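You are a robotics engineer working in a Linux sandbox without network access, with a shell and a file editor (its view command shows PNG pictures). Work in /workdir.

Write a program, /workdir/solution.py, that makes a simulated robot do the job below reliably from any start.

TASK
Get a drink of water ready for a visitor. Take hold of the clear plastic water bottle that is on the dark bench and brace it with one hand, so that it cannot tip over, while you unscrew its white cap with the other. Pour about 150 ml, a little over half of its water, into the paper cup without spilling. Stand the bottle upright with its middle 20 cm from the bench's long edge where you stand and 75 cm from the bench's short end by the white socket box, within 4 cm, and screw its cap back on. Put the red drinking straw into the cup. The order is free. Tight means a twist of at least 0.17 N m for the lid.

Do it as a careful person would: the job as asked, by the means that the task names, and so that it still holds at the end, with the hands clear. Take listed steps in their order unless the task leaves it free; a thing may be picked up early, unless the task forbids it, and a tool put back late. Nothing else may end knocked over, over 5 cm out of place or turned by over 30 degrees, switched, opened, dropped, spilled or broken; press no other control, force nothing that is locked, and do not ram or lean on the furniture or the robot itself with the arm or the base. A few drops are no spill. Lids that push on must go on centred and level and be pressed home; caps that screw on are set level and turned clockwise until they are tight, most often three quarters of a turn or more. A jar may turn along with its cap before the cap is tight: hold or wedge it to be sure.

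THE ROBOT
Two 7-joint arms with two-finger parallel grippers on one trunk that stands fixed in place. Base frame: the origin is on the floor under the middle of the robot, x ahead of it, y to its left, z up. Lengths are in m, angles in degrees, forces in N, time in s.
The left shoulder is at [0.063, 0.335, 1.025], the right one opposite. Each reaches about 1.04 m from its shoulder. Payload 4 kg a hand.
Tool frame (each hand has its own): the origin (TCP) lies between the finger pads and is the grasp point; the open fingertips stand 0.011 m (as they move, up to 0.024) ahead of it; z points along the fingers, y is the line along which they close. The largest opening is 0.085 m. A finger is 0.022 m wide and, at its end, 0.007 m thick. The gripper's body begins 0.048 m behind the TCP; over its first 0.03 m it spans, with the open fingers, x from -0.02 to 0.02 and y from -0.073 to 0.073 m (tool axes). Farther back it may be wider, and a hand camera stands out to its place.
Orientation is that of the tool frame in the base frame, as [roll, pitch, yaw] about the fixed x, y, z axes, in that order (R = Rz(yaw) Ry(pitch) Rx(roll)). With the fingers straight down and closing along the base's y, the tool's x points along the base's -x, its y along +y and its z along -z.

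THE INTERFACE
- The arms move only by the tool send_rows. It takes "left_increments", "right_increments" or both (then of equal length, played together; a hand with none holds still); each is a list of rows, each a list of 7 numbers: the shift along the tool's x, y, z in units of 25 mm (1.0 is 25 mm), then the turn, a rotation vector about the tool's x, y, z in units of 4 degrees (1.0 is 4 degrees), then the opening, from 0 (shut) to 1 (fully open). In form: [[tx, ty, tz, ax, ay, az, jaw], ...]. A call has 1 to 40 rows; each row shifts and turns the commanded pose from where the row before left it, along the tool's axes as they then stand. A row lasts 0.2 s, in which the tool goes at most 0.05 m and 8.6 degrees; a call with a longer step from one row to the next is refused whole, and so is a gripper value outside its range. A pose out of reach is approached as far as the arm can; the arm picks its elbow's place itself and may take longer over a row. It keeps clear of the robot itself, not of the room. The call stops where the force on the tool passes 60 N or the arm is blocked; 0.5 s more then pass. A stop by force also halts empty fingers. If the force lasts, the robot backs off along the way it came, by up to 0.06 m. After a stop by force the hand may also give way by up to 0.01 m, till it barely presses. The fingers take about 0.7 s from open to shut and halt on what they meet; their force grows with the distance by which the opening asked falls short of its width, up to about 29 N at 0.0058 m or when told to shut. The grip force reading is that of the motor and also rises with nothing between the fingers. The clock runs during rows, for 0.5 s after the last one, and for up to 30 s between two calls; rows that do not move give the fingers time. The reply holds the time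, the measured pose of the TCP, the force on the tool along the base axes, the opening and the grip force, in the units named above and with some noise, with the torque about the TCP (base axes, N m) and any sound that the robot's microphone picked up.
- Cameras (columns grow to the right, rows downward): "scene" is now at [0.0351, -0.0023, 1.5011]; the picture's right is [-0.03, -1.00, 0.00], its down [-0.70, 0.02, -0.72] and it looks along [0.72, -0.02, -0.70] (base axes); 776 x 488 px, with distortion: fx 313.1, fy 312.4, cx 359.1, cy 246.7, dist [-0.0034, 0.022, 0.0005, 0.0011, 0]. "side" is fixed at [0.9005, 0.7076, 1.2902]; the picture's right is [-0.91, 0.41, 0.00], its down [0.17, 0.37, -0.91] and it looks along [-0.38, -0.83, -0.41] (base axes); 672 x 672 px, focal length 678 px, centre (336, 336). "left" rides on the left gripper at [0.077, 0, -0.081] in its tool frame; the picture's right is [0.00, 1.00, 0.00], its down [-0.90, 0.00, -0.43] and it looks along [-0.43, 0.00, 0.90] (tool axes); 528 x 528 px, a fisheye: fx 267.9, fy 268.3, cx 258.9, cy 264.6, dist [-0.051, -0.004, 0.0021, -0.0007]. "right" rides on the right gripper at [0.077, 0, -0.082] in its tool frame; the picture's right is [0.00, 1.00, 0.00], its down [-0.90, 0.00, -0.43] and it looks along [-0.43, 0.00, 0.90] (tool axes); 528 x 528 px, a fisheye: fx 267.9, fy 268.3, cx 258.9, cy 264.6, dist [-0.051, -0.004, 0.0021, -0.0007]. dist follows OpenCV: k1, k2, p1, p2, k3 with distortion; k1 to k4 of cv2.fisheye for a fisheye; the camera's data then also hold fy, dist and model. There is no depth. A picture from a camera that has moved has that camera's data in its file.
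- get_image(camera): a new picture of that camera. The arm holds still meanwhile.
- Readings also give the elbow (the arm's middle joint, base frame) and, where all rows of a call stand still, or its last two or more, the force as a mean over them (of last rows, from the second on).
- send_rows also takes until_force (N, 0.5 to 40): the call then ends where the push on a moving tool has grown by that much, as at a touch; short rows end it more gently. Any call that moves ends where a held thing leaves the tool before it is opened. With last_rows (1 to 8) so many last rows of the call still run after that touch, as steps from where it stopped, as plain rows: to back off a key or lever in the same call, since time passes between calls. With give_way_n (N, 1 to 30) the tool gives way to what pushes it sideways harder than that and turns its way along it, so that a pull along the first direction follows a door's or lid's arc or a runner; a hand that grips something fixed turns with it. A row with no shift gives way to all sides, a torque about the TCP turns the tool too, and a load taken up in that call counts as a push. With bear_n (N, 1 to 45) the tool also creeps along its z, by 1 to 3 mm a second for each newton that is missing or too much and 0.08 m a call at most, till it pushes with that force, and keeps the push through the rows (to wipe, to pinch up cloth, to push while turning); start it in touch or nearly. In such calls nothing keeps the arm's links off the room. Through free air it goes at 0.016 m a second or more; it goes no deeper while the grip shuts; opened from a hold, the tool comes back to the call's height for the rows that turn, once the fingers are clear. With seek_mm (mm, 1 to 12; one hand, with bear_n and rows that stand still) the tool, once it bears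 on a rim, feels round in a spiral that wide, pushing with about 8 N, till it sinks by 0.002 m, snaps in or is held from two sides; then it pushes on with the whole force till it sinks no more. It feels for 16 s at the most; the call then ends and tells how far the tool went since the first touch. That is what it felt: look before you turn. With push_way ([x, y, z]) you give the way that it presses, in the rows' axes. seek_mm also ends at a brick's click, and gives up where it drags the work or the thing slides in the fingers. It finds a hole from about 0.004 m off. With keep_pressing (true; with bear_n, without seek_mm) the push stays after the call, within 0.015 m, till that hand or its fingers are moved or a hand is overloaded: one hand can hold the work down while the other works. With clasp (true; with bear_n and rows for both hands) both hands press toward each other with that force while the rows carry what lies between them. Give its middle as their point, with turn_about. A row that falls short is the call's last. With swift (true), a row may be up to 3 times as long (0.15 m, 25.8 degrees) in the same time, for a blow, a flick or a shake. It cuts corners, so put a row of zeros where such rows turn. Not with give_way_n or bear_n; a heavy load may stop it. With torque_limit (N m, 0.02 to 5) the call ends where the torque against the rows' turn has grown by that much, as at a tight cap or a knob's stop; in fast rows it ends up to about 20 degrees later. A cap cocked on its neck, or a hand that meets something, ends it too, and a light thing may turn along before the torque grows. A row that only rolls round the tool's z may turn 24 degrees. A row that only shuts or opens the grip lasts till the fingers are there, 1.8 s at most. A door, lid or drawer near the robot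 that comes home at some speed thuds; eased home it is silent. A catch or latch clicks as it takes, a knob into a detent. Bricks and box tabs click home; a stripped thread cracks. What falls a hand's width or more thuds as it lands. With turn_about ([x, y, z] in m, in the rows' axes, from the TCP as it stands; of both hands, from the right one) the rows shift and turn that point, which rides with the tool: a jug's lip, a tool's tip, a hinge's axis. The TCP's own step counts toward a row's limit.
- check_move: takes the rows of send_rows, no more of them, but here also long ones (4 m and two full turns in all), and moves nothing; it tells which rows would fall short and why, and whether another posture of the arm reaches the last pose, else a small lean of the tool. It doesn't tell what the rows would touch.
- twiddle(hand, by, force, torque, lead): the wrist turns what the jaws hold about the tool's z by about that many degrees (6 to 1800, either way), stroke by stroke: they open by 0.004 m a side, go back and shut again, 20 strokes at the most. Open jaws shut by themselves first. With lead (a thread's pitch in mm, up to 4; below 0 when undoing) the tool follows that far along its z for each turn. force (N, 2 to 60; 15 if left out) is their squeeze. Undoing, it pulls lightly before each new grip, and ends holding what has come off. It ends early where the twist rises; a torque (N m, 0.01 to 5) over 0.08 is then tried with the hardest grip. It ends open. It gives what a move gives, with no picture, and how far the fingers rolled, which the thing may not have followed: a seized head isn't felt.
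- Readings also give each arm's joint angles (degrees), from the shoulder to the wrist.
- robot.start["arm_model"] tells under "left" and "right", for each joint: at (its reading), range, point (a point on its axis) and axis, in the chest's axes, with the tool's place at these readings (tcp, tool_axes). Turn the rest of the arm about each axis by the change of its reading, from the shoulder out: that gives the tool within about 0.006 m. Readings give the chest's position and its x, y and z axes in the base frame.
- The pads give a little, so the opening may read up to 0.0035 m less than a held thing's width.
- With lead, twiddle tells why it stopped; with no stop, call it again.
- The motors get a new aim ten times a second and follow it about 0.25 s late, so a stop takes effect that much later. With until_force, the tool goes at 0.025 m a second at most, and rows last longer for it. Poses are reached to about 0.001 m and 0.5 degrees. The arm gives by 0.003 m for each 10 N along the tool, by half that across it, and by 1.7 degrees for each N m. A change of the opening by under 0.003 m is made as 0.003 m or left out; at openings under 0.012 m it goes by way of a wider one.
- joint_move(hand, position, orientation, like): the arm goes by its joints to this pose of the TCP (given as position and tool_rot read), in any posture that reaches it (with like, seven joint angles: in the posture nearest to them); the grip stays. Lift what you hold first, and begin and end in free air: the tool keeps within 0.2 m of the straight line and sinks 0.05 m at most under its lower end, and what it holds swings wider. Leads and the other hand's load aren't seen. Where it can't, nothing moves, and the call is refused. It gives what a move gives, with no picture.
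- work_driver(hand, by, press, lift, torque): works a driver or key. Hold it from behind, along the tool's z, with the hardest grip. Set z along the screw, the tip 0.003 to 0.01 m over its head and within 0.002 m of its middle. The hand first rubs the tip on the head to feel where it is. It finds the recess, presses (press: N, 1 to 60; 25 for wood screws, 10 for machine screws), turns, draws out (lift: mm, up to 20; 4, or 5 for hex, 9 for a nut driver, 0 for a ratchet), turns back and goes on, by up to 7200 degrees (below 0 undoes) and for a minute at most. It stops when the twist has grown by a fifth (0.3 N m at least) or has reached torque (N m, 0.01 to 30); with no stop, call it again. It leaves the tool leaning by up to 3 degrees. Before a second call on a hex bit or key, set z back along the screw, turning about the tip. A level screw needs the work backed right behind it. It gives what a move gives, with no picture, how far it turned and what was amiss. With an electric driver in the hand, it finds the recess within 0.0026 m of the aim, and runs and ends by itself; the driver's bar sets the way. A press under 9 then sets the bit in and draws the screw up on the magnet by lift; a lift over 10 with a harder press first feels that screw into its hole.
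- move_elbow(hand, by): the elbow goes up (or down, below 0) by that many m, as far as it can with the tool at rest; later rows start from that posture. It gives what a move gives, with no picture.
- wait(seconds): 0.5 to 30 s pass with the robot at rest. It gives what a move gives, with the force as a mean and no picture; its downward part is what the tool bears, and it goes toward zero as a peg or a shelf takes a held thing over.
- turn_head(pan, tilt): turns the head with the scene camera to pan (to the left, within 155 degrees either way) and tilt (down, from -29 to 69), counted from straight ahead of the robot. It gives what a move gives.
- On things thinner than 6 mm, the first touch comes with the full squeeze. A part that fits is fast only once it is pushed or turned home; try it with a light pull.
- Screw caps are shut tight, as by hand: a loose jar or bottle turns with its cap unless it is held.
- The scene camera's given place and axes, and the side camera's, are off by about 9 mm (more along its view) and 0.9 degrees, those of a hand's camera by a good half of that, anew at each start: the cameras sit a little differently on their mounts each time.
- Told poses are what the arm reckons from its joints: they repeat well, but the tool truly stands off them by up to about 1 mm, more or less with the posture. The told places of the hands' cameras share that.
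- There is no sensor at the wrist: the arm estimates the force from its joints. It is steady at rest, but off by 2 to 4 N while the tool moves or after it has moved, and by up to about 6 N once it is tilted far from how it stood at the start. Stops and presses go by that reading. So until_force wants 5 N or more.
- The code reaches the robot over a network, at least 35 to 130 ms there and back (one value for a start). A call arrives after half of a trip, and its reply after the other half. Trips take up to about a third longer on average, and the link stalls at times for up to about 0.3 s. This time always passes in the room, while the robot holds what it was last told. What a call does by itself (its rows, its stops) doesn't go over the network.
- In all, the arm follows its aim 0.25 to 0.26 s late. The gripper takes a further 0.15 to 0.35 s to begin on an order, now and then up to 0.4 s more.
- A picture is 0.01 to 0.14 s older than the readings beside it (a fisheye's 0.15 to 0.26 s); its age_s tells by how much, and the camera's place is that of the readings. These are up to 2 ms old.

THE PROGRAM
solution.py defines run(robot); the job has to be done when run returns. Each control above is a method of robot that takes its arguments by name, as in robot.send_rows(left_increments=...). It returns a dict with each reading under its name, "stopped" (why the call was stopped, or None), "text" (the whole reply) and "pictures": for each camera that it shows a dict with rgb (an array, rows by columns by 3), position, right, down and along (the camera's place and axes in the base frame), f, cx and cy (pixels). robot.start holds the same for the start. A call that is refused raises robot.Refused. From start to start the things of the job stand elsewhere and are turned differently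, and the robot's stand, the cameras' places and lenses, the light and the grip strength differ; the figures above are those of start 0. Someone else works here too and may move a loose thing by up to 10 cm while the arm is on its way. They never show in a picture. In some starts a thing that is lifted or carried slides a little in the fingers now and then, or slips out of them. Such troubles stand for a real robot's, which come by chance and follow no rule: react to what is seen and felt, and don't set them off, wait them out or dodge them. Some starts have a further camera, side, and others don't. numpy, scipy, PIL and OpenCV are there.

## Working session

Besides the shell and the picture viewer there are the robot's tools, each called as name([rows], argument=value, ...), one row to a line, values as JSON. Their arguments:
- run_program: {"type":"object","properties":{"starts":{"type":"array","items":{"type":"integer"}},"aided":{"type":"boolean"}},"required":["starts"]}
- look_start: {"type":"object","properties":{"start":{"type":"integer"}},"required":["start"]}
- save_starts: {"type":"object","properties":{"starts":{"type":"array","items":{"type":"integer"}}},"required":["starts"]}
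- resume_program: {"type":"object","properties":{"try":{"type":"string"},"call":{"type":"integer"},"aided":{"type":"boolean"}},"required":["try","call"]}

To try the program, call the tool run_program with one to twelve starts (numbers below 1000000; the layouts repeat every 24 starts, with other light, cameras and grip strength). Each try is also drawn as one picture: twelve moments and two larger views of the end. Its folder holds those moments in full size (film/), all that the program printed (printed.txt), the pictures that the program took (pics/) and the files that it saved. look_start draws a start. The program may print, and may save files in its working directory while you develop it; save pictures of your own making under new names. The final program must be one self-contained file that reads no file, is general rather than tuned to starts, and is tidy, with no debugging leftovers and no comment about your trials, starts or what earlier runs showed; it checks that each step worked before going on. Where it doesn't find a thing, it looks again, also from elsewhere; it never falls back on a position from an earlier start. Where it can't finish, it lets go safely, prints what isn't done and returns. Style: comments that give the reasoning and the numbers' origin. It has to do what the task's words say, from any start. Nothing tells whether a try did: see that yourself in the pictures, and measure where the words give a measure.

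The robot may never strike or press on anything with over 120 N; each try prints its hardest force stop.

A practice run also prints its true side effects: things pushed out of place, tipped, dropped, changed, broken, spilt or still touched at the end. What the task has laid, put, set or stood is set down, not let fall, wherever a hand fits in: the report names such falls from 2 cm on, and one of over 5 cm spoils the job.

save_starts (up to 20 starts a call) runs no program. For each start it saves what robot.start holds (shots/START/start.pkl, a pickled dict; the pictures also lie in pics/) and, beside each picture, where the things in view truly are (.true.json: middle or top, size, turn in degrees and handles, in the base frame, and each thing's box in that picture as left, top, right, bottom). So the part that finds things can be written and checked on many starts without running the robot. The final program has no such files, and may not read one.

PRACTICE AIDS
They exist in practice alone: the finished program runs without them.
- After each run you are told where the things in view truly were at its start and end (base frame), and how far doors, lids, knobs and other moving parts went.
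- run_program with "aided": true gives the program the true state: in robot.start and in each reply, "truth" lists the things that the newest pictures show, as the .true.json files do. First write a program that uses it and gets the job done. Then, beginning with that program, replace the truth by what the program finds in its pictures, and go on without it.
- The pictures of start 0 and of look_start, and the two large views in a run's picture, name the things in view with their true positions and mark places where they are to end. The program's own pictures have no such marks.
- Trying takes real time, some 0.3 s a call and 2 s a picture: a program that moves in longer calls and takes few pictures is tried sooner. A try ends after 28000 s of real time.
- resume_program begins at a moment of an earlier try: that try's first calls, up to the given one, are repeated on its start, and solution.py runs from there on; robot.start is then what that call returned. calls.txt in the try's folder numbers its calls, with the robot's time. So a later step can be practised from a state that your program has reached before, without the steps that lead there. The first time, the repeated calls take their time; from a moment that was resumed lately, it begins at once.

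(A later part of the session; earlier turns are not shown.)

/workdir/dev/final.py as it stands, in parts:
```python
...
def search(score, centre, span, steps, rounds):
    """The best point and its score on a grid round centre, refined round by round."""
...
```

```bash
cd /workdir; cat dev/x_stick.py | head -50; python3 - <<'EOF'
import glob,re,numpy as np
rows=[]
for f in sorted(glob.glob('/workdir/runs/0[3-7]*/log.txt')):
    L=[l for l in open(f) if ' l pick_straw ' in l]
    for l in L:
        m=re.search(r'pick_straw \[([^\]]*)\].* w ([\d.]+) ([\d.]+)',l)
        z=float(m[1].split(',')[2]); w=float(m[2]); F=float(m[3])
        if w<0.009 and z<0.825: rows.append((f.split('/')[-2],z,w,F))
print(len(rows))
A=np.array([r[1:] for r in rows])
print('z',np.percentile(A[:,0],[0,10,50,90,100]))
for lo in np.arange(0.001,0.009,0.0002):
    k=(A[:,1]>=lo-1e-6)&(A[:,1]<lo+0.0002-1e-6)
    if k.any(): print('%.4f'%lo,k.sum(),np.round(np.percentile(A[k,2],[0,50,100]),1))
print([r for r in rows if r[3]>15])
EOF
```

```text
ASK,N=0.00605,80
def _run(robot):
    rig=Rig(robot); rig.opening['left']=0.025
    p0,R=rig.pose('left')
    def z(): return (rig.pose('left')[0][2]-BENCH_Z)*1000
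    D=[];T=[]
    for k in range(N):
        rig.move('left',(at(p0+np.random.uniform(-0.001,0.001,3),0.0375),R),step=0.01)
        rig.lower('left',0.02); z0=z(); rig.shift('left',0.0015*UP)
        if z0>27.6: continue
        for j in range(15):
            rig.grip('left',ASK); f=rig.mean_squeeze('left'); D.append((j,rig.width('left')*1000,f))
            if f>1: break
            rig.grip('left',0.014)
        T.append(j+1)
        rig.grip('left',0.025)
    D=np.array(D); np.save('cycles.npy',D)
    print('closings needed',np.bincount(T))
    for w in np.unique(D[:,1].round(1)):
        m=np.isclose(D[:,1],w); print(w,m.sum(),D[m,2].mean().round(2),D[m,2].max().round(2))
222
z [0.8159  0.81721 0.8178  0.81999 0.8209 ]
0.0024 1 [27.7 27.7 27.7]
0.0048 3 [0.  0.2 1.2]
0.0052 18 [0.  0.3 3.4]
0.0054 7 [1.5 2.5 2.8]
0.0056 41 [0.  1.9 3.6]
0.0058 9 [1.  1.3 1.7]
0.0060 40 [0.  0.4 2.2]
0.0062 7 [0.  0.4 1.1]
0.0064 62 [0.  0.3 1. ]
0.0066 21 [0.  0.1 0.7]
0.0068 13 [0.  0.1 0.2]
[('043_start200', 0.8177, 0.0024, 27.7)]
```

```bash
cd /workdir; cat > solution.py <<'EOF'
def run(robot):
    s=robot.start
    print(s['t'],s['left_position'],s['left_grip_width'],s['left_contact_force'])
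    def grip(w):
        r=robot.send_rows(left_increments=[[0,0,0,0,0,0,w/0.085]])
        f=[robot.wait(seconds=0.5)['left_grasp_force'] for _ in range(3)]
        print(w,r['t'],r['left_grip_width'],r['left_grasp_force'],round(sum(f)/3,1),r['stopped'])
        return r['left_grasp_force']
    grip(0.014)
    for k in range(8):
        if grip(0.00605)>15: break
        grip(0.014)
EOF
```

```text
(no output)
```

resume_program(try="073_start116", call=182, aided=true)

```text
start 116: the program ran to its end; ended at 393 s after 68 calls; force stops 0; side effects: none; picture: runs/083_start116/film.png
truly, at the start (base frame, m): water bottle middle [0.955, -0.125, 0.89], turned 151.0 degrees; paper cup middle [0.774, -0.247, 0.846], turned 120.0 degrees; demo bench top [1.04, 0.09, 0.79], turned -90.0 degrees; drinking straw middle [0.76, 0.137, 0.793], turned 0.0 degrees
truly, at the end (base frame, m): water bottle middle [0.854, 0.149, 0.89], turned -167.0 degrees; paper cup middle [0.774, -0.247, 0.846], turned 120.0 degrees; demo bench top [1.04, 0.09, 0.79], turned -90.0 degrees; drinking straw middle [0.762, 0.137, 0.793], turned -1.0 degrees; lid middle [0.854, 0.149, 0.988], turned 101.0 degrees; flag desk stand middle [0.975, 0.21, 0.806], turned -90.0 degrees; pin block middle [0.98, 0.08, 0.803], turned -90.0 degrees; flag desk stand middle [0.98, 0.3, 0.806], turned -90.0 degrees; locating pin middle [0.998, 0.107, 0.845], turned -90.0 degrees; locating pin middle [0.998, 0.089, 0.845], turned -90.0 degrees; locating pin middle [0.998, 0.071, 0.845], turned -90.0 degrees; locating pin middle [0.998, 0.053, 0.845], turned -90.0 degrees; hex key middle [0.97, -0.03, 0.792], turned -10.0 degrees; kitchen scale tare button middle [1.094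, 0.045, 0.809], slid to -0.0 (shut 0.0, open 0.002); bolt middle [1.115, 0.315, 0.803], turned 0.0 degrees; parts bin middle [1.115, 0.3, 0.822], turned -90.0 degrees
truly, parts that move: button slides from 0 (shut) to 2 (open) mm: -0 at the start, -0 to -0 on the way, -0 at the end; kitchen scale tare button slides from 0 (shut) to 2 (open) mm: -0 at the start, -0 to -0 on the way, -0 at the end; turntable plate turns from 0 (shut) to 360 (open) degrees: 0 at the start, 0 to 0 on the way, 0 at the end
319.4 [0.7626, 0.1894, 0.8172] 0.0252 [1.3, 0.7, 0.2]
0.014 320.6 0.0141 0.0 0.1 None
0.00605 324.9 0.0063 0.0 0.4 None
0.014 329.2 0.0137 0.1 0.0 None
0.00605 333.6 0.0056 2.6 2.6 None
0.014 337.8 0.0141 0.0 0.1 None
0.00605 342.2 0.0063 0.6 0.6 None
0.014 346.5 0.0141 0.1 0.1 None
0.00605 350.8 0.0063 0.5 0.3 None
0.014 355.1 0.0144 0.1 0.1 None
0.00605 359.4 0.0067 0.1 0.1 None
0.014 363.7 0.0141 0.0 0.1 None
0.00605 368.1 0.0063 0.4 0.7 None
0.014 372.2 0.0141 0.1 0.1 None
0.00605 376.5 0.0063 0.3 0.3 None
0.014 380.8 0.0137 0.1 0.1 None
0.00605 385.1 0.0056 2.4 2.4 None
0.014 389.5 0.0141 0.0 0.1 None
```

```bash
cd /workdir; ls; ls dev; cat build.sh; wc -l dev/p*.py
```

```text
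build.sh
crop.py
dev
mont.py
pics
runs
shots
solution.py
start0
summ.py
v
base.py
cal.pkl
cal115.py
caplog.py
core.py
ds.py
e1.py
e2.py
e3.py
e4.py
final.py
final_055.py
final_073.py
getcal.py
grips.py
kin.py
lab.py
lay.pkl
log.py
log2.py
p1_geometry.py
p2_seeing.py
p3_rig.py
p4_job.py
p4_job_v1.bak
proto.py
see0.py
t1.py
t10.py
t11.py
t12.py
t13.py
t14.py
t15.py
t16.py
t17.py
t18.py
t19.py
t2.py
t20.py
t21.py
t22.py
t23.py
t24.py
t25.py
t26.py
t27.py
t28.py
t29.py
t3.py
t30.py
t31.py
t32.py
t33.py
t34.py
t35.py
t36.py
t37.py
t38.py
t39.py
t4.py
t40.py
t41.py
t42.py
t43.py
t44.py
t5.py
t6.py
t7.py
t8.py
t9.py
t_held.py
troubles.py
x_cal48.py
x_cap.py
x_deep.py
x_fetch.py
x_flip.py
x_inject.py
x_look.py
x_moved.py
x_o.py
x_rel.py
x_res.py
x_res104.py
x_res115.py
x_res220.py
x_right.py
x_roll.py
x_seek.py
x_stage.py
x_stick.py
x_straw.py
#!/bin/bash
# build.sh [dev|final] [extra files]
cd /workdir; cat dev/p1_geometry.py dev/p2_seeing.py dev/p3_rig.py dev/p4_job.py > dev/final.py
cp dev/final.py solution.py
if [ "$1" != final ]; then cat dev/log2.py >> solution.py; fi
shift; for f in "$@"; do cat $f >> solution.py; done
python3 -c "import ast;ast.parse(open('solution.py').read())" && wc -l solution.py
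  164 dev/p1_geometry.py
  296 dev/p2_seeing.py
   94 dev/p3_rig.py
  808 dev/p4_job.py
  192 dev/proto.py
 1554 total
```

```bash
cd /workdir; cat dev/p4_job.py
```

```text
# ----------------------------------------------------------------------------------------------- the job

# Poses to look over the bench from, 0.4 m above it and short of its edge; the later ones are second looks.
LOOKOUTS = {hand: [(np.array([0.52, y, 1.2]), aim(yaw, 45)) for y, yaw in stands]
            for hand, stands in (('left', ((0.33, -10), (0.15, -20), (0.45, -25))),
                                 ('right', ((-0.22, 10), (-0.40, 10), (-0.32, -10))))}
# Scores from which a thing counts as seen: under what it gives in a poor view, over what the bare bench gives.
SEEN = {find_bottle: 0.45, find_cup: 0.38, find_cap: 0.35}
# A thing may have been moved by 0.1 m since it was last seen; it is sought a little farther round than that.
NEARBY = (0.13, 0.13)
CARRY_H = 0.035     # of the bottle's foot: clear of the straw even after a slide, and too low for a harmful fall
CAP_DEPTH = 0.010   # the cap's top lies this far ahead of the TCP, so that the fingertips just cover its side
STRAW_TIP = 0.165   # from the grip to the straw's lower end: the fingers then stay well above the cup's lip


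def cap_grip(place, R):
    """The pose, turned so, that has the fingers round the cap as it lies on the bench."""
    return at(place, CAP_H / 2) - (CAP_DEPTH + CAP_H / 2) * R[:, 2], R


def straw_grip(ends, lean, roll):
    """The pose that takes the straw near ends[0], with the fingertips' lower corner on the bench.

    The fingers lean toward the far end, so that the straw later hangs down from a hand that is nearly
    level. Rolled about the straw, the hand reaches farther out.
    """
    along = unit(ends[1] - ends[0])
    R = turn(along, roll) @ aim(bearing(-along), 90 + lean)
    return at(ends[0] + (STRAW_L - STRAW_TIP) * along, 0) - R @ FINGERTIP, R


class Job:
    """The steps of the job. Each looks at how things stand first, so it can be run again after a mishap."""

    def __init__(self, robot):
        self.rig = Rig(robot)
        self.edge = self.end = None                   # x of the bench's near edge, y of its right end
        self.bottle = self.cup = self.straw = None    # as last seen; the straw by its two ends
        self.slide = 0.0                              # how far the held bottle has slid down in the jaws
        self.grip_reading = None                      # grip_height() as it read when the bottle was taken
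        self.in_hand = dict.fromkeys(SHOULDER)
        self.rest = None                              # the pose in which the left hand can lay down what it holds
        self.standing = True                          # whether the bottle's foot is on the bench
        self.capped, self.straw_put = True, False

    # ---- finding things

    def bench_zone(self):
        """Middle and half size of the part of the bench that the arms can reach."""
        return np.array([self.edge + 0.21, self.end + 0.65]), (0.2, 0.62)

    def pick_out(self, find, views):
        """A thing's place anywhere on the bench, or None. A look-alike off the bench seems to stand at
        a different place in each view, so each view's best place is scored in all of them."""
        leads = [find(view, *self.bench_zone())[0] for view in views]
        fits = max(([find(view, lead, (0.03, 0.03)) for view in views] for lead in leads),
                   key=lambda fits: sum(quality for _, quality in fits))
        good = [(apart(place, view.origin), k) for k, (view, (place, quality)) in enumerate(zip(views, fits))
                if quality > SEEN[find]]
        return fits[min(good)[1]][0] if good else None

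    def straw_on_bench(self, view, least=STRAW_L - 0.03):
        centre, span = self.bench_zone()
        return find_straw(view, at(centre, STRAW_R), np.eye(3), span, least)

    def pick_out_straw(self, views):
        return next((ends for ends in map(self.straw_on_bench, views) if ends is not None), None)

    def hunt(self, name, find):
        """Look from one set of lookouts after another, with the hands that are free to, till find succeeds."""
        hands = [hand for hand in SHOULDER if self.in_hand[hand] != 'bottle']
        for k in range(len(LOOKOUTS['left'])):
            for hand in hands:
                self.rise(hand)
                self.rig.travel(hand, LOOKOUTS[hand][k])
            found = find([self.rig.look(hand) for hand in hands])
            if found is not None:
                return found
        raise Failure(f'the {name} is nowhere to be seen')

    def rise(self, hand):
        """Bring a hand up over all that stands on the bench, and as far back as its reach needs."""
        p, R = self.rig.pose(hand)
        if p[2] < BENCH_Z + 0.28:
            ups = [(at(p - back * heading(radial(hand, p)), 0.3), R) for back in (0.04, 0.08, 0.12, 0.16)]
            self.rig.move(hand, next((up for up in ups if slack(hand, [up]) > 0), ups[0]))

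    def sight(self, find, view, place, span=NEARBY):
        """A thing's place in one view, near where it was last seen, or None."""
        place, quality = find(view, place, span)
        return place if quality > SEEN[find] else None

    def survey(self):
        """Measure the bench, and find bottle, cup and straw."""
        def everything(views):
            left, right = views
            if len(self.rig.cameras) < 2:
                return None
            if self.edge is None:
                self.edge = find_border(left, (0.7, left.origin[1]), heading(0), 0.5)
            if self.end is None and self.edge is not None:
                self.end = find_border(right, (self.edge + 0.17, -0.6), heading(90), 0.28)
            if self.end is None:
                return None
            if self.bottle is None:
                self.bottle = self.pick_out(find_bottle, views)
            if self.cup is None:
                self.cup = self.pick_out(find_cup, views)
            if self.straw is None:
                self.straw = self.pick_out_straw(views)
            return None if any(thing is None for thing in (self.bottle, self.cup, self.straw)) else True

        self.hunt('bench, bottle, cup or straw', everything)

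    # ---- handling the bottle

    def posts(self, with_bottle=False):
        """What stands in a hand's way, as upright cylinders."""
        posts = [(self.cup, CUP_R, CUP_H)]
        if with_bottle and self.bottle is not None:
            posts.append((self.bottle, BOTTLE_R, CAP_TOP))
        return posts

    def plan_grasp(self):
        """Poses high before, level before and round the bottle, on a way that passes the cup.

        The hand comes level if it can; dipped, its wrist passes over a cup that stands in the way.
        """
        straight, plans = radial('right', self.bottle), []
        for dip, yaw in itertools.product((0, 15, 30), straight + np.arange(-50, 51, 5)):
            grasp = at(self.bottle, GRIP_H), aim(yaw)
            near = grasp[0] - 0.1 * heading(yaw), aim(yaw, dip)
            high = near[0] + 0.22 * UP - 0.04 * heading(yaw), aim(yaw, 2)   # dead level, roll and yaw are one
            way = fill_in([high, near, grasp], 0.03, 10)
            room, spare = clearance(way, hand_balls(FULL_OPEN), self.posts()), slack('right', way)
            if room > 0.008 and spare > 0:
                merit = min(room, 0.035) + min(spare, 0.02) - 1e-4 * abs(yaw - straight) - 3e-4 * dip
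                plans.append((merit, high, near, grasp))
        if not plans:
            raise Failure('the hand has no free way to the bottle')
        return max(plans, key=lambda plan: plan[0])[1:]

    def take_bottle(self):
        """Come down before the bottle and take it, looking again at each stage in case it has been moved."""
        rig = self.rig
        if self.in_hand['right'] == 'bottle':
            return
        for _ in range(4):
            if self.bottle is None:
                self.bottle = self.hunt('bottle', lambda views: self.pick_out(find_bottle, views))
            high, near, grasp = self.plan_grasp()
            bottle, cup = self.bottle, self.cup
            self.rise('right')
            # Low and level, the wrist is bent upward; rows can't take it there from the other bend.
            rig.travel('right', high, wrist=-1)
            for stage in (None, ((high[0] + near[0]) / 2, high[1]), near):
                if stage:
                    rig.move('right', stage)
                view = rig.look('right')
                self.bottle = self.sight(find_bottle, view, self.bottle)
                seen, quality = find_cup(view, self.cup, NEARBY)
                if quality > 0.5:       # the cup is often out of sight from here, so only a clear sighting counts
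                    self.cup = seen
                if self.bottle is None or apart(self.bottle, bottle) > 0.015 or apart(self.cup, cup) > 0.02:
                    break
            else:
                rig.move('right', (at(self.bottle, GRIP_H), grasp[1]), step=0.015)
                self.close_on_bottle()
                return
        raise Failure('the bottle is never where it was last seen')

    def close_on_bottle(self):
        """With the open jaws round the standing bottle: centre them on it, so as not to tilt it, and close."""
        rig = self.rig
        p, R = rig.pose('right')
        self.bottle = self.sight(find_bottle, rig.look('right'), p, (0.03, 0.03))
        if self.bottle is None:
            raise Failure('the bottle is not between the fingers')
        rig.move('right', (at(self.bottle, GRIP_H), aim(bearing(R[:, 2]))), step=0.01)
        rig.grip('right', HOLD)
        self.in_hand['right'], self.standing, self.slide = 'bottle', True, 0.0
        self.feel_bottle()
        self.grip_reading = grip_height(rig.look('right'))

    def holds_bottle(self):
        """Whether the bottle still pushes back on the jaws. It isn't given up on one low reading alone."""
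        if self.in_hand['right'] and self.rig.squeeze('right') < 3 and self.rig.mean_squeeze('right') < 3:
            self.in_hand['right'], self.standing, self.bottle = None, True, None
        return self.in_hand['right'] is not None

    def feel_bottle(self):
        if not self.holds_bottle():
            raise Failure('the bottle is not in the hand')

    def check_hold(self, limit=0.012):
        """Look how far the bottle has slid. Past the limit, its narrowing shoulder nears the pads.

        As it slides it also tips toward the camera, so that its label seems to move 1.5 times as far.
        After a long slide the blue band is hidden by the hand, and what is found instead is much paler.
        """
        view = self.rig.look('right')
        self.feel_bottle()
        (height, blue), (first_height, first_blue) = grip_height(view), self.grip_reading
        slide = (height - first_height) / 1.5 if blue > 0.7 * first_blue else CARRY_H
        self.slide = max(slide, 0.0)
        if abs(slide) > limit:
            raise Failure('the bottle has slid in the fingers')
        return view

    def carry(self, goal, yaw, check=True):
        """Carry the bottle upright to over a place, as low as the cup allows, checking the hold on the way."""
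        rig = self.rig
        p, R = rig.pose('right')
        start = bearing(R[:, 2])
        route = [(p, start), (goal, yaw)]
        beyond = p[0] - self.edge - FREE_DEPTH
        if beyond > 0.01 and self.standing:     # back out from among the exhibits the way the hand came in
            route.insert(1, (p - min(beyond / R[0, 2], 0.1) * R[:, 2], start))
        balls = np.vstack([hand_balls(HOLD), bottle_balls()])
        for lift in (CARRY_H, 0.06, 0.08, 0.11, CUP_H + CARRY_H):
            way = [(at(place, GRIP_H + lift), aim(facing)) for place, facing in route]
            if clearance(fill_in(way), balls, self.posts()) > 0.012:
                break
        if lift > CARRY_H:
            way.append((at(goal, GRIP_H + CARRY_H), aim(yaw)))
        self.standing = False
        for k, (q, S) in enumerate(fill_in(way, 0.15, 90)):
            rig.move('right', (q + self.slide * UP, S), step=0.02 if k else 0.01, angle=5)
            if check and k:
                self.check_hold()
        rig.raise_elbow('right')

    def set_down(self):
        """Lower the bottle till it stands, and open the jaws."""
        self.rig.lower('right', GRIP_H - 0.004)
        self.rig.grip('right', FULL_OPEN)
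        self.in_hand['right'], self.standing, self.bottle = None, True, self.rig.pose('right')[0][:2]

    def back_off(self):
        """Draw the open right hand back from the bottle and up."""
        rig = self.rig
        p, R = rig.pose('right')
        yaw = bearing(R[:, 2])
        for dip in (0, 15, 30):
            back = p - 0.1 * heading(yaw), aim(yaw, dip)
            if clearance(fill_in([(p, R), back]), hand_balls(FULL_OPEN), self.posts()) > 0.008:
                break
        rig.move('right', back, step=0.015)
        rig.move('right', (at(back[0], 0.32), aim(yaw, 15)))

    def free_spot(self, near):
        """The place nearest to near where the bottle can stand: on the bench, off the straw, away from the cup."""
        line = np.linspace(*self.straw, 20)
        spots = [np.array([x, y]) for x in self.edge + np.linspace(0.05, FREE_DEPTH - 0.02, 7)
                 for y in near[1] + np.linspace(-0.3, 0.3, 25)]
        for spot in sorted([near[:2]] + spots, key=lambda spot: apart(spot, near)):
            pose = [(at(spot, GRIP_H), aim(radial('right', spot)))]
            if (0.04 < spot[0] - self.edge < FREE_DEPTH and min(apart(spot, point) for point in line) > BOTTLE_R + 0.012
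                    and clearance(pose, hand_balls(FULL_OPEN), self.posts()) > 0.03 and slack('right', pose) > -0.005):
                return spot
        raise Failure('there is no free place for the bottle')

    def put_bottle_by(self):
        """Stand the held bottle at the nearest free place, whatever its hold is like."""
        if not self.standing:
            spot = self.free_spot(self.rig.pose('right')[0])
            self.carry(spot, radial('right', spot), check=False)
        self.set_down()

    def leave_bottle(self):
        if self.holds_bottle():
            self.put_bottle_by()
            self.back_off()

    def brace_bottle(self):
        """Stand the bottle where both hands can work on it, and hold it there.

        Pointing down over the cap, the left hand reaches to x = 0.71 straight before its shoulder, and
        the right hand, level, just gets there too. The bottle is let go and taken anew, so that it
        stands plumb even if it has turned in the fingers.
        """
        self.take_bottle()
        station = self.free_spot(np.array([max(min(self.edge + 0.07, 0.706), self.edge + 0.042), 0.36]))
        if not self.standing or apart(self.bottle, station) > 0.02:
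            self.carry(station, radial('right', station))
            self.set_down()
            self.close_on_bottle()

    # ---- the cap

    def sight_top(self, score, height):
        """The middle of the cap or neck, seen from two opposite sides so that the camera's error cancels."""
< truncated lines 293-508 >
....linspace(start, end, int(abs(end - start) / 5) + 2)[1:]
        self.rig.move('right', *map(self.pour_pose, tilts), step=0.01, angle=angle)

    def come_to_cup(self):
        """Bring the upright bottle beside the cup in two stages, each turned so as to see the cup past it."""
        stages = [(0.08, 25), (0.0, 20)]
        for _ in range(6):
            gap, aside = stages[0]
            planned, yaw = self.cup, self.pour_yaw()
            self.carry(self.pour_pose(0)[0] + gap * heading(yaw + 90), yaw - aside)
            # Past 7 mm of slide the bottle has tipped by some 3 degrees, and its mouth would stray.
            cup = self.sight(find_cup, self.check_hold(0.007), self.cup)
            self.cup = self.hunt('cup', lambda views: self.pick_out(find_cup, views)) if cup is None else cup
            if cup is not None and apart(cup, planned) < 0.03:
                stages.pop(0)
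                if not stages:
                    return
        raise Failure("the cup can't be seen from beside it")

    def gauge_cup(self):
        """At 75 degrees nothing runs yet and the camera looks into the cup: the cup's exact place and content."""
        view = self.check_hold()
        foot, quality = fit_lip(view, find_cup(view, self.cup, (0.02, 0.02))[0])
        if quality < 0.35:
            raise Failure('the cup is not under the bottle')
        self.cup = foot[:2]
        return foot, water_in_cup(view, foot, 2 * POUR_ML)

    def pour(self):
        """Tilt by small steps, reading the cup's water line after each.

        Once the water runs, each degree brings about 20 ml, of which some 8 ml are still to come when
        the line is read. The bottle is then tilted back and the line read at rest; if need be, more follows.
        """
        rig = self.rig
        self.take_bottle()
        self.come_to_cup()
        rig.move('right', self.pour_pose(0), step=0.012, angle=3)
        try:
            self.tilt(0, 75, angle=3)
            foot, ml = self.gauge_cup()
            tilt = 78
            for _ in range(3):
                ml = ml or 0
                if ml > POUR_ML - 14:
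                    return
                reached, most = 75, ml + 30
                while ml < POUR_ML - 14 and tilt < 99:      # by 99 degrees the bottle is nearly empty
                    step = float(np.clip((POUR_ML - 8 - ml) / 22, 0.5, 2))
                    tilt, most = tilt + step, most + 35 * step
                    self.tilt(reached, tilt, angle=0.7 if reached > 75 else 1.5)
                    reached = tilt
                    seen = water_in_cup(rig.look('right', settle=2), foot, most)
                    self.feel_bottle()
                    if seen:
                        ml, most = seen, seen + 30
                    elif ml or tilt > 91:                   # water must be in the cup by now, but it isn't seen
                        break
                self.tilt(reached, 75)
                rig.call('wait', seconds=1)
                foot, ml = self.gauge_cup()
                if ml is None:
                    raise Failure('no water shows in the cup')
            if ml < POUR_ML - 25:
                raise Failure(f'only {ml:.0f} ml came out')
        finally:
            self.tilt(float(np.degrees(np.arccos(np.clip(rig.pose('right')[1][2, 0], -1, 1)))), 0, angle=3)

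    def goal(self):
        return np.array([self.edge + FROM_EDGE, self.end + FROM_END])

    def clear_goal(self):
        """A straw that lies at the bottle's place, or too near it for the hand to pass, goes in the cup first."""
        if find_straw(self.rig.look('left'), at(self.goal(), STRAW_R), np.eye(3), (0.075, 0.075), 0.04) is not None:
            self.leave_bottle()
            self.put_straw()

    def stand_bottle(self):
        goal = self.goal()
        if self.in_hand['right'] or self.bottle is None or apart(self.bottle, goal) > 0.02:
            self.take_bottle()
            self.carry(goal, radial('right', goal))
            self.set_down()
            self.back_off()
            self.bottle = self.sight(find_bottle, self.rig.look('right'), goal)
        if self.bottle is None or apart(self.bottle, goal) > 0.02:
            raise Failure('the bottle does not stand at its place')

    # ---- the straw, which the left hand takes while the right one watches

    def plan_insertion(self, tip, along):
        """The poses over and in the cup for a straw with this tip and direction in the tool frame, or None."""
        straight, plans = radial('left', self.cup), []
        plumb = np.degrees(np.arctan2(along[2], -along[0]))     # the dip at which the straw hangs straight down
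        for yaw, slant in itertools.product(straight + np.array([0, -15, 15]), (-20, -10, 0, 10, 20, 25)):
            R = aim(yaw, plumb - slant)
            # The tip ends 7 mm over the cup's floor, and off its middle so that a slanted straw clears the lip.
            inside = at(self.cup, CUP_FLOOR + 0.007) + 0.0008 * slant * heading(yaw) - R @ tip, R
            over = inside[0] - 0.145 * R @ along, R
            way = fill_in([over, inside], 0.04)
            room, spare = clearance(way, hand_balls(0.025), self.posts(True)), slack('left', way)
            if room > 0.005 and spare > 0:
                merit = min(room, 0.025) + min(spare, 0.02) - 1e-4 * (abs(slant) + abs(yaw - straight))
                plans.append((merit, over, inside))
        return max(plans, key=lambda plan: plan[0])[1:] if plans else None

    def plan_straw(self):
        """The straw's ends (the upper one first) and the lean and roll that suit both the pick and the cup.

        The surest grips are tried first. Rolled any farther, the higher finger would pass over the straw.
        """
        straw = self.straw[np.argsort(-self.straw[:, 1])]
        for roll, lean, ends in itertools.product((0, 6, -6), (25, 35, 15, 45), (straw, straw[::-1])):
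            p, R = straw_grip(ends, lean, roll)
            way = fill_in([(p + (-0.04, 0, 0.07), R), (p, R)], 0.03)
            if (clearance(way, hand_balls(0.025), self.posts(True)) > 0.008 and slack('left', way) > 0
                    and self.plan_insertion(R.T @ (ends[1] - p), R.T @ unit(ends[1] - ends[0]))):
                return ends, lean, roll
        raise Failure("the hand can't bring the straw to the cup")

    def watch_pose(self):
        """Where the right hand waits to see the straw over the cup: 0.28 m off, square to the left arm.
        It points 25 degrees short of the cup, which spares its wrist; the fisheye sees the cup all the same."""
        away = radial('left', self.cup) - 90
        return at(self.cup, 0.34) + 0.28 * heading(away), aim(away + 180 - 25, 20)

    def pick_straw(self, ends, lean, roll):
        """Take the straw up off the bench; gives its tip and direction in the tool frame."""
        rig = self.rig
        p, R = straw_grip(ends, lean, roll)
        high = p + (-0.12, 0, 0.3), R
        rig.travel('left', high)
        rig.grip('left', 0.025)
        for offset in ((-0.04, 0, 0.07), (0, 0, 0.012)):
            # From close by the fingers hide the far end; the near one and the direction are what counts.
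            seen = self.straw_on_bench(rig.look('left'), least=0.12)
            if seen is not None and (seen[1] - seen[0]) @ (ends[1] - ends[0]) < 0:
                seen = seen[::-1]
            if seen is None or apart(seen[0], ends[0]) > 0.03:
                raise Failure('the straw is not where it was')
            ends = np.array([seen[0], seen[0] + STRAW_L * unit(seen[1] - seen[0])])
            p, R = straw_grip(ends, lean, roll)
            rig.move('left', (p + offset, R), step=0.02)

        # The fingertips find the bench and then rise a hair, so as not to stick on it and close with a jerk.
        for _ in range(3):      # the force reading wanders, so a stop well short of the bench doesn't count
            rig.lower('left', p[2] - BENCH_Z - 0.006)
            if rig.pose('left')[0][2] < p[2] + 0.0025:
                break
        rig.shift('left', 0.0015 * UP)
        # The straw is a thin tube: it is held from about 6 mm down and crushed under 4.6 mm. The jaws land up
        # to 1 mm off what is asked, so they ask for what is safe till one closing holds. Under 6 mm they may
        # go to the full squeeze, so that is the last resort.
        for opening in 9 * [0.00605] + 9 * [0.0059]:
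            rig.grip('left', opening)
            if rig.mean_squeeze('left') > 1:
                break
            rig.grip('left', 0.014)
        else:
            raise Failure('the fingers did not get the straw')
        p, R = self.rest = rig.pose('left')
        self.in_hand['left'] = 'straw'
        rig.shift('left', (-0.02, 0, 0.03), step=0.01)
        rig.move('left', high)
        return R.T @ (ends[1] - p), R.T @ unit(ends[1] - ends[0])

    def feel_straw(self):
        if self.rig.mean_squeeze('left') < 0.4:
            self.in_hand['left'] = None
            raise Failure('the straw has left the hand')

    def insert_straw(self, tip, along):
        """Bring the straw over the cup, see from the side where its tip and the cup are, and put it in."""
        rig, settled = self.rig, False
        for _ in range(4):
            self.feel_straw()
            plan = self.plan_insertion(tip, along)
            if plan is None:
                raise Failure('the straw has turned too far in the fingers')
            over, inside = plan
            rig.move('left', over)
            if settled:
                break
            rig.raise_elbow('left')
            view = rig.look('right')
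            seen, cup = held_straw(view, rig.pose('left')), self.sight(find_cup, view, self.cup)
            if seen is None or cup is None:
                self.feel_straw()
                raise Failure("the straw and the cup can't both be seen")
            settled = np.linalg.norm(seen[0] - tip) < 0.02 and apart(cup, self.cup) < 0.02
            (tip, along), self.cup = seen, cup
        else:
            raise Failure("the straw's tip can't be brought over the cup")
        rig.move('left', inside, step=0.015)
        rig.grip('left', 0.04)
        self.in_hand['left'] = None
        rig.shift('left', 0.02 * UP - 0.07 * inside[1][:, 2])
        rig.shift('left', 0.1 * UP - 0.03 * inside[1][:, 2], step=0.025)

    def straw_in_cup(self, view):
        """Whether a red streak rises from the cup's mouth."""
        across = unit(np.cross(UP, at(self.cup, 0) - view.origin))
        ends = find_straw(view, at(self.cup, 0.16), (UP, across), (0.12, 0.15), 0.05)
        return ends is not None and min(apart(end, self.cup) for end in ends) < CUP_R

    def put_straw(self):
        rig = self.rig
        if self.straw_put:
            return
        ends = self.straw_on_bench(rig.look('left'))
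        self.straw = self.hunt('straw', self.pick_out_straw) if ends is None else ends
        grip = self.plan_straw()
        self.rise('right')
        rig.move('right', self.watch_pose())
        cup = self.sight(find_cup, rig.look('right'), self.cup)
        self.cup = self.hunt('cup', lambda views: self.pick_out(find_cup, views)) if cup is None else cup
        if cup is None:
            raise Failure('the cup is not where it was')
        self.insert_straw(*self.pick_straw(*grip))
        # Leaning toward one camera the straw is a mere dot, but then the other has it from the side.
        self.straw_put = any(self.straw_in_cup(rig.look(hand)) for hand in ('right', 'left'))
        rig.move('left', LOOKOUTS['left'][0])
        if not self.straw_put:
            raise Failure('the straw does not stand in the cup')

    # ---- mishaps

    def lay_down(self, openings=(0.05,)):
        """Lay the cap or the straw that the left hand holds on the bench, opening the jaws by these stages."""
        rig = self.rig
        p, R = self.rest
        if apart(rig.pose('left')[0], p) > 0.04:
            self.rise('left')
            rig.move('left', (p + (-0.12, 0, 0.28), R))
        rig.move('left', (p + 0.025 * UP, R))
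        rig.lower('left', p[2] - BENCH_Z - 0.003)
        for opening in openings:
            rig.grip('left', opening)
        self.in_hand['left'] = None
        self.rise('left')

    def recover(self):
        """After a failed step: the straw laid down, the left hand away from the bottle, and the bottle
        standing, either in a fresh grip or with the right hand drawn back."""
        rig = self.rig
        if '(right hand): the held thing left' in str(rig.now['stopped']) and rig.pose('right')[1][2, 0] > 0.95:
            # The upright bottle has slipped down to the bench. The fingers may still pinch it, and would drag it.
            rig.grip('right', FULL_OPEN)
        if self.in_hand['left'] == 'straw':
            self.lay_down()
        if apart(rig.pose('left')[0], rig.pose('right')[0]) < 0.08:
            self.park_left()
        p, R = rig.pose('right')
        if self.holds_bottle():
            self.put_bottle_by()
            self.close_on_bottle()
            return
        rig.grip('right', FULL_OPEN)
        if p[2] < BENCH_Z + 0.2 and R[2, 0] > 0.8:      # low and level, the jaws may be round the bottle
            self.back_off()
            self.bottle = self.sight(find_bottle, rig.look('right'), p)

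    def let_go(self):
        """Set down whatever the hands still hold, and take them clear."""
        self.leave_bottle()
        if self.in_hand['left']:
            self.lay_down()
        for hand in SHOULDER:
            self.rise(hand)


def attempt(action, name, tries=1, after_failure=lambda: None):
    """Try an action till it works, so many times at the most; tells whether it did."""
    for _ in range(tries):
        try:
            action()
            return True
        except Failure as why:
            print(f'While {name}: {why}.')
            after_failure()
    return False


def run(robot):
    job = Job(robot)
    # Each step with its name and the step it can't do without. The straw comes last: it would be in the
    # way of the pouring, and could tip the cup while that is empty.
    steps = [(job.survey, 'finding the things', None),
             (job.open_bottle, 'opening the bottle', job.survey),
             (job.pour, 'pouring the water', job.open_bottle),
             (job.close_bottle, 'screwing the cap back on', job.open_bottle),
             (job.clear_goal, "clearing the bottle's place", job.survey),
             (job.stand_bottle, 'standing the bottle at its place', job.survey),
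             (job.put_straw, 'putting the straw in the cup', job.survey)]
    undone = {}
    for step, name, needed in steps:
        if needed in undone or not attempt(step, name, 6, lambda: attempt(job.recover, 'recovering', 3)):
            undone[step] = name
    if undone:
        attempt(job.let_go, 'letting go')
    print('Not done: ' + ', '.join(undone.values()) + '.' if undone else 'The drink is ready.')
```

```bash
cd /workdir; sed -n 290,512p dev/p4_job.py
```

```text
    def sight_top(self, score, height):
        """The middle of the cap or neck, seen from two opposite sides so that the camera's error cancels."""
        rig, fits, views = self.rig, [], []
        for yaw in (-89, 89):
            rig.move('left', (at(self.bottle, CAP_TOP + 0.035) - 0.035 * heading(yaw), aim(yaw, 90)), angle=8)
            views.append(rig.look('left'))
            fits.append(find_top(views[-1], score, height, self.bottle))
        (a, b), qualities = zip(*fits)
        rig.move('left', (at(self.bottle, CAP_TOP + 0.033), aim(0, 90)), angle=8)
        if min(qualities) < 0.3 or apart(a, b) > 0.012:
            raise Failure("the bottle's top can't be made out")
        return (a + b) / 2, views

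    def holds_cap(self):
        """Whether the cap, however it lies between them, keeps the left jaws from shutting."""
        self.in_hand['left'] = 'cap' if self.rig.opening['left'] == 0 and self.rig.width('left') > CAP_H / 2 else None
        return self.in_hand['left'] is not None

    def feel_cap(self):
        if not self.holds_cap():
            raise Failure('the cap is not in the hand')

    def cap_is_on(self):
        """Whether the bottle's top, seen by the parked left hand, looks more like the cap than the open neck."""
        view = self.rig.look('left')
        cap, ring = (find_top(view, *top, self.bottle)[1] for top in ((cap_score, CAP_TOP), (ring_score, NECK_RING[0])))
        return cap > ring + 0.15

    def twist_off(self):
        """Undo the cap that lies between the left fingers, and lift it clear of the neck."""
        rig = self.rig
        # The thread's pitch is 3 mm. The cap comes off within two turns, and the twiddle then ends holding it.
        rig.call('twiddle', hand='left', by=-900, force=20, torque=1.0, lead=-3)
        if rig.width('left') > 2 * CAP_R + 0.004:
            raise Failure('the cap has not come off')
        rig.opening['left'], self.rest = 0.0, self.cap_place()
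        p, R = rig.pose('left')
        rig.follow('left', [(at(p, CAP_TOP + 0.033), R)], 0.006, 6)
        try:
            self.check_hold()
        except Failure:     # a bottle that slips in the right hand comes up with a cap that is still fast on it
            rig.lower('left', p[2] - BENCH_Z)
            rig.grip('left', 0.05)
            raise
        self.capped = False

    def park_left(self):
        """Bring the left hand beside the braced bottle's top; coming from over it, the wrist unwinds on the way."""
        rig = self.rig
        (p, R), beside = rig.pose('left'), at(rig.pose('right')[0], CAP_TOP + 0.035) + (-0.02, 0.1, 0)
        if apart(p, rig.pose('right')[0]) < 0.08:
            rig.move('left', (at(p, CAP_TOP + 0.035), R), step=0.01)
            rig.move('left', (beside - (0, 0.02, 0), aim(bearing(R[:, 0]) / 2, 90)), angle=8)
        rig.move('left', (beside, aim(0, 90)), angle=8)

    def cap_place(self):
        """The pose that has the cap on the bench, well left of the bottle."""
        return cap_grip((self.edge + 0.08, 0.53), aim(0, 90))

    def rest_cap(self):
        """Keep the cap 5 mm over the bench: should it slip, it can't bounce away from there."""
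        p, R = self.rest = self.cap_place()
        self.rig.move('left', (p + 0.005 * UP, R))

    def open_bottle(self):
        rig = self.rig
        self.brace_bottle()
        if self.capped:
            rig.opening['left'] = 0.05
            rig.move('left', (at(self.bottle - (0.06, 0), CAP_TOP + 0.06), aim(0, 90)))
            cap, _ = self.sight_top(cap_score, CAP_TOP)
            rig.move('left', *[(at(cap, CAP_TOP + over), aim(0, 90)) for over in (0.03, CAP_DEPTH)], step=0.008)
            self.twist_off()
        self.park_left()
        if self.holds_cap():
            self.rest_cap()
        elif self.cap_is_on():
            self.capped = True
            raise Failure('the cap is still on the bottle')

    def cap_way(self, cap, dips):
        """The first of these dips that will do for the cap on the bench, with poses close over and round it."""
        for dip, aside in itertools.product(dips, (0, 25, -25)):
            p, R = cap_grip(cap, aim(radial('left', cap) + aside, dip))
            way = [(p + 0.03 * UP - 0.03 * R[:, 2], R), (p + 0.01 * UP, R)]
            if clearance(way, hand_balls(0.05), self.posts(True)) > 0.008 and slack('left', way) > 0:
                return dip, *way
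        raise Failure('the hand has no free way to the cap')

    def turn_cap_over(self):
        """Roll the hand half a turn at the bench's edge, where its camera can hang down beyond.

        Taken at a dip of 30 degrees and held out at 15, the cap then meets the bench tilted by 45; it
        settles upright from under 70. Only off to the left has the wrist's last joint room for this roll.
        """
        (p, R), (q, S) = cap_grip((self.edge + 0.07, 0.58), aim(-20, 15)), self.rig.pose('left')
        # At a height of 0.16 the hand passes over the cup, and its wrist stays bent upward.
        back = q - (q[0] - p[0]) * S[:, 2] / S[0, 2]
        way = [(at(q, 0.16), S), (at(back, 0.16), S), *[(at(p, 0.16), R @ turn(UP, roll)) for roll in (0, 90, 180)]]
        for pose in fill_in(way, 0.15, 25):     # an elbow that drifts outward uses up the last joint's room
            self.rig.move('left', pose)
            self.rig.raise_elbow('left')
        self.rest = p, R @ turn(UP, 180)

    def fetch_cap(self):
        """Take up the cap where it has fallen, with the bottle stood out of the way. Upside down, or too far
        out for the fingers to point straight down, it is first taken at a slant and laid down anew."""
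        rig = self.rig
        self.stand_bottle()
        for _ in range(4):
            cap = self.hunt('cap', lambda views: self.pick_out(find_cap, views))
            if cap[0] > self.edge + FREE_DEPTH + 0.05:
                raise Failure('the cap lies among the exhibits')
            rig.grip('left', 0.05)
            _, (p, R), _ = self.cap_way(cap, (60, 45))
            rig.move('left', (p + (-0.06, 0, 0.22), R), (p, R))
            view = rig.look('left')
            cap, quality = find_top(view, cap_score, CAP_H, cap)
            if quality < 0.4:
                continue
            dip, *way = self.cap_way(cap, (30,) if upside_down(view, cap) else (90, 60))
            rig.move('left', *way, step=0.01)
            rig.lower('left', way[1][0][2] - BENCH_Z - 0.014)
            rig.shift('left', 0.002 * UP)
            rig.grip('left', 0.0)
            self.feel_cap()
            rig.shift('left', 0.03 * UP)
            if dip == 90:
                return self.rest_cap()
            if dip == 30:
                self.turn_cap_over()
            else:
                self.rest = cap_grip((self.edge + 0.07, 0.5), aim(10, dip))
            self.lay_down()
        raise Failure("the cap can't be taken the right way up")

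    def seat_cap(self, neck):
        """Set the cap down over the neck, and tell whether it went. Left on the rim, it would fall when the
        twiddle opens the jaws.

        It fits with under 1 mm to spare and then sits 5 mm lower than on the rim. How high that is depends
        on how deep it lies in the jaws, so the rim is touched first, well off the middle.
        """
        rig = self.rig

        def touch(place):
            rig.move('left', *[(at(p, CAP_TOP + 0.025), aim(0, 90)) for p in (rig.pose('left')[0], place)], step=0.006)
            rig.lower('left', CAP_TOP - 0.004, force=5)
            return rig.pose('left')[0][2]

        def seated():
            return rig.pose('left')[0][2] < rim - 0.0035

        rim = touch(neck - (0.007, 0))
        for aside in ((0, 0), (0.004, 0), (-0.004, 0), (0, 0.004), (0, -0.004)):     # a seek covers 4 mm
            rim = max(rim, touch(neck + aside))
            if not seated() and not rig.send('left', np.zeros((3, 6)), bear_n=10, seek_mm=5):
                # The seek felt nothing and ended at its spiral's edge, perhaps with the bottle's top in tow.
                p, R = rig.pose('left')
                rig.move('left', (at(neck + aside, p[2] - BENCH_Z), R))
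            if seated():
                return True
        return False

    def close_bottle(self):
        rig = self.rig
        if self.capped:     # it went on badly before, so it comes off again first
            self.open_bottle()
        if not self.holds_cap():
            self.fetch_cap()
        self.brace_bottle()
        self.park_left()
        neck, views = self.sight_top(ring_score, NECK_RING[0])
        self.feel_cap()
        aside, quality = np.mean([held_cap(view) for view in views], axis=0)
        # The cap was taken centred; its fit in the picture is good to 3 mm, so only a greater shift counts.
        if quality < 0.25 or not self.seat_cap(neck - (aside, 0) if abs(aside) > 0.003 else neck):
            # Askew, or shifted up between the fingers' links, it reads just as wide; only a new grip helps.
            self.park_left()
            self.rest_cap()
            self.lay_down(openings=(0.03, 0.035, 0.04, 0.05, FULL_OPEN))
            raise Failure('the cap does not sit right in the fingers')
        # 0.3 N m leaves a margin over the 0.17 that counts as tight.
        reply = rig.call('twiddle', hand='left', by=900, force=20, torque=0.3, lead=3)
        rig.opening['left'], self.in_hand['left'] = 0.05, None
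        self.park_left()
        self.capped = self.cap_is_on()
        rig.move('left', LOOKOUTS['left'][0])
        if not self.capped:
            raise Failure('the cap is not on the bottle')
        # The thread takes some 250 degrees; a cocked cap jams long before that.
        if 'twist' not in str(reply['stopped']) or reply['fingers rolled'] < 180:
            raise Failure(f'the cap did not go on properly ({reply["stopped"]})')

    # ---- pouring

    def pour_yaw(self):
        """The way the hand points to pour; it rolls about this line, and the bottle's mouth swings to its right."""
        return max(5, radial('right', self.cup) + 8)

    def pour_pose(self, tilt):
        """The pose with the bottle tilted so far, its mouth on the way in to the middle of the cup and as low
        as can be: 8 mm over the lip where the bottle reaches over the cup, and its foot off the bench."""
        yaw, angle = self.pour_yaw(), np.radians(tilt)
        # Late in the tilt the hand also turns about the bottle's axis, so that its wrist rises clear of the bench.
        R = turn(heading(yaw), tilt) @ aim(yaw) @ turn([1, 0, 0], -np.interp(tilt, (45, 75), (0, 25)))
        short = np.interp(tilt, (0, 45, 70), (0.16, 0.05, -0.002))
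        down = np.linspace(-BOTTLE_H, 0, 60)
        radius = np.interp(down + BOTTLE_H, *BOTTLE_PROFILE.T)
        along = down * np.sin(angle) + radius * np.cos(angle) - short
        under = down * np.cos(angle) - radius * np.sin(angle)
        floor = np.where(along > -CUP_R - 0.012, CUP_H + 0.008, CARRY_H)
        mouth = at(self.cup, (floor - under).max()) - short * heading(yaw - 90)
        return mouth - (BOTTLE_H - GRIP_H - self.slide) * R[:, 0], R

    def tilt(self, start, end, angle=2.0):
        """Tilt the bottle along the way of pour_pose, by that angle a row."""
        tilts = np.linspace(start, end, int(abs(end - start) / 5) + 2)[1:]
        self.rig.move('right', *map(self.pour_pose, tilts), step=0.01, angle=angle)

    def come_to_cup(self):
        """Bring the upright bottle beside the cup in two stages, each turned so as to see the cup past it."""
```

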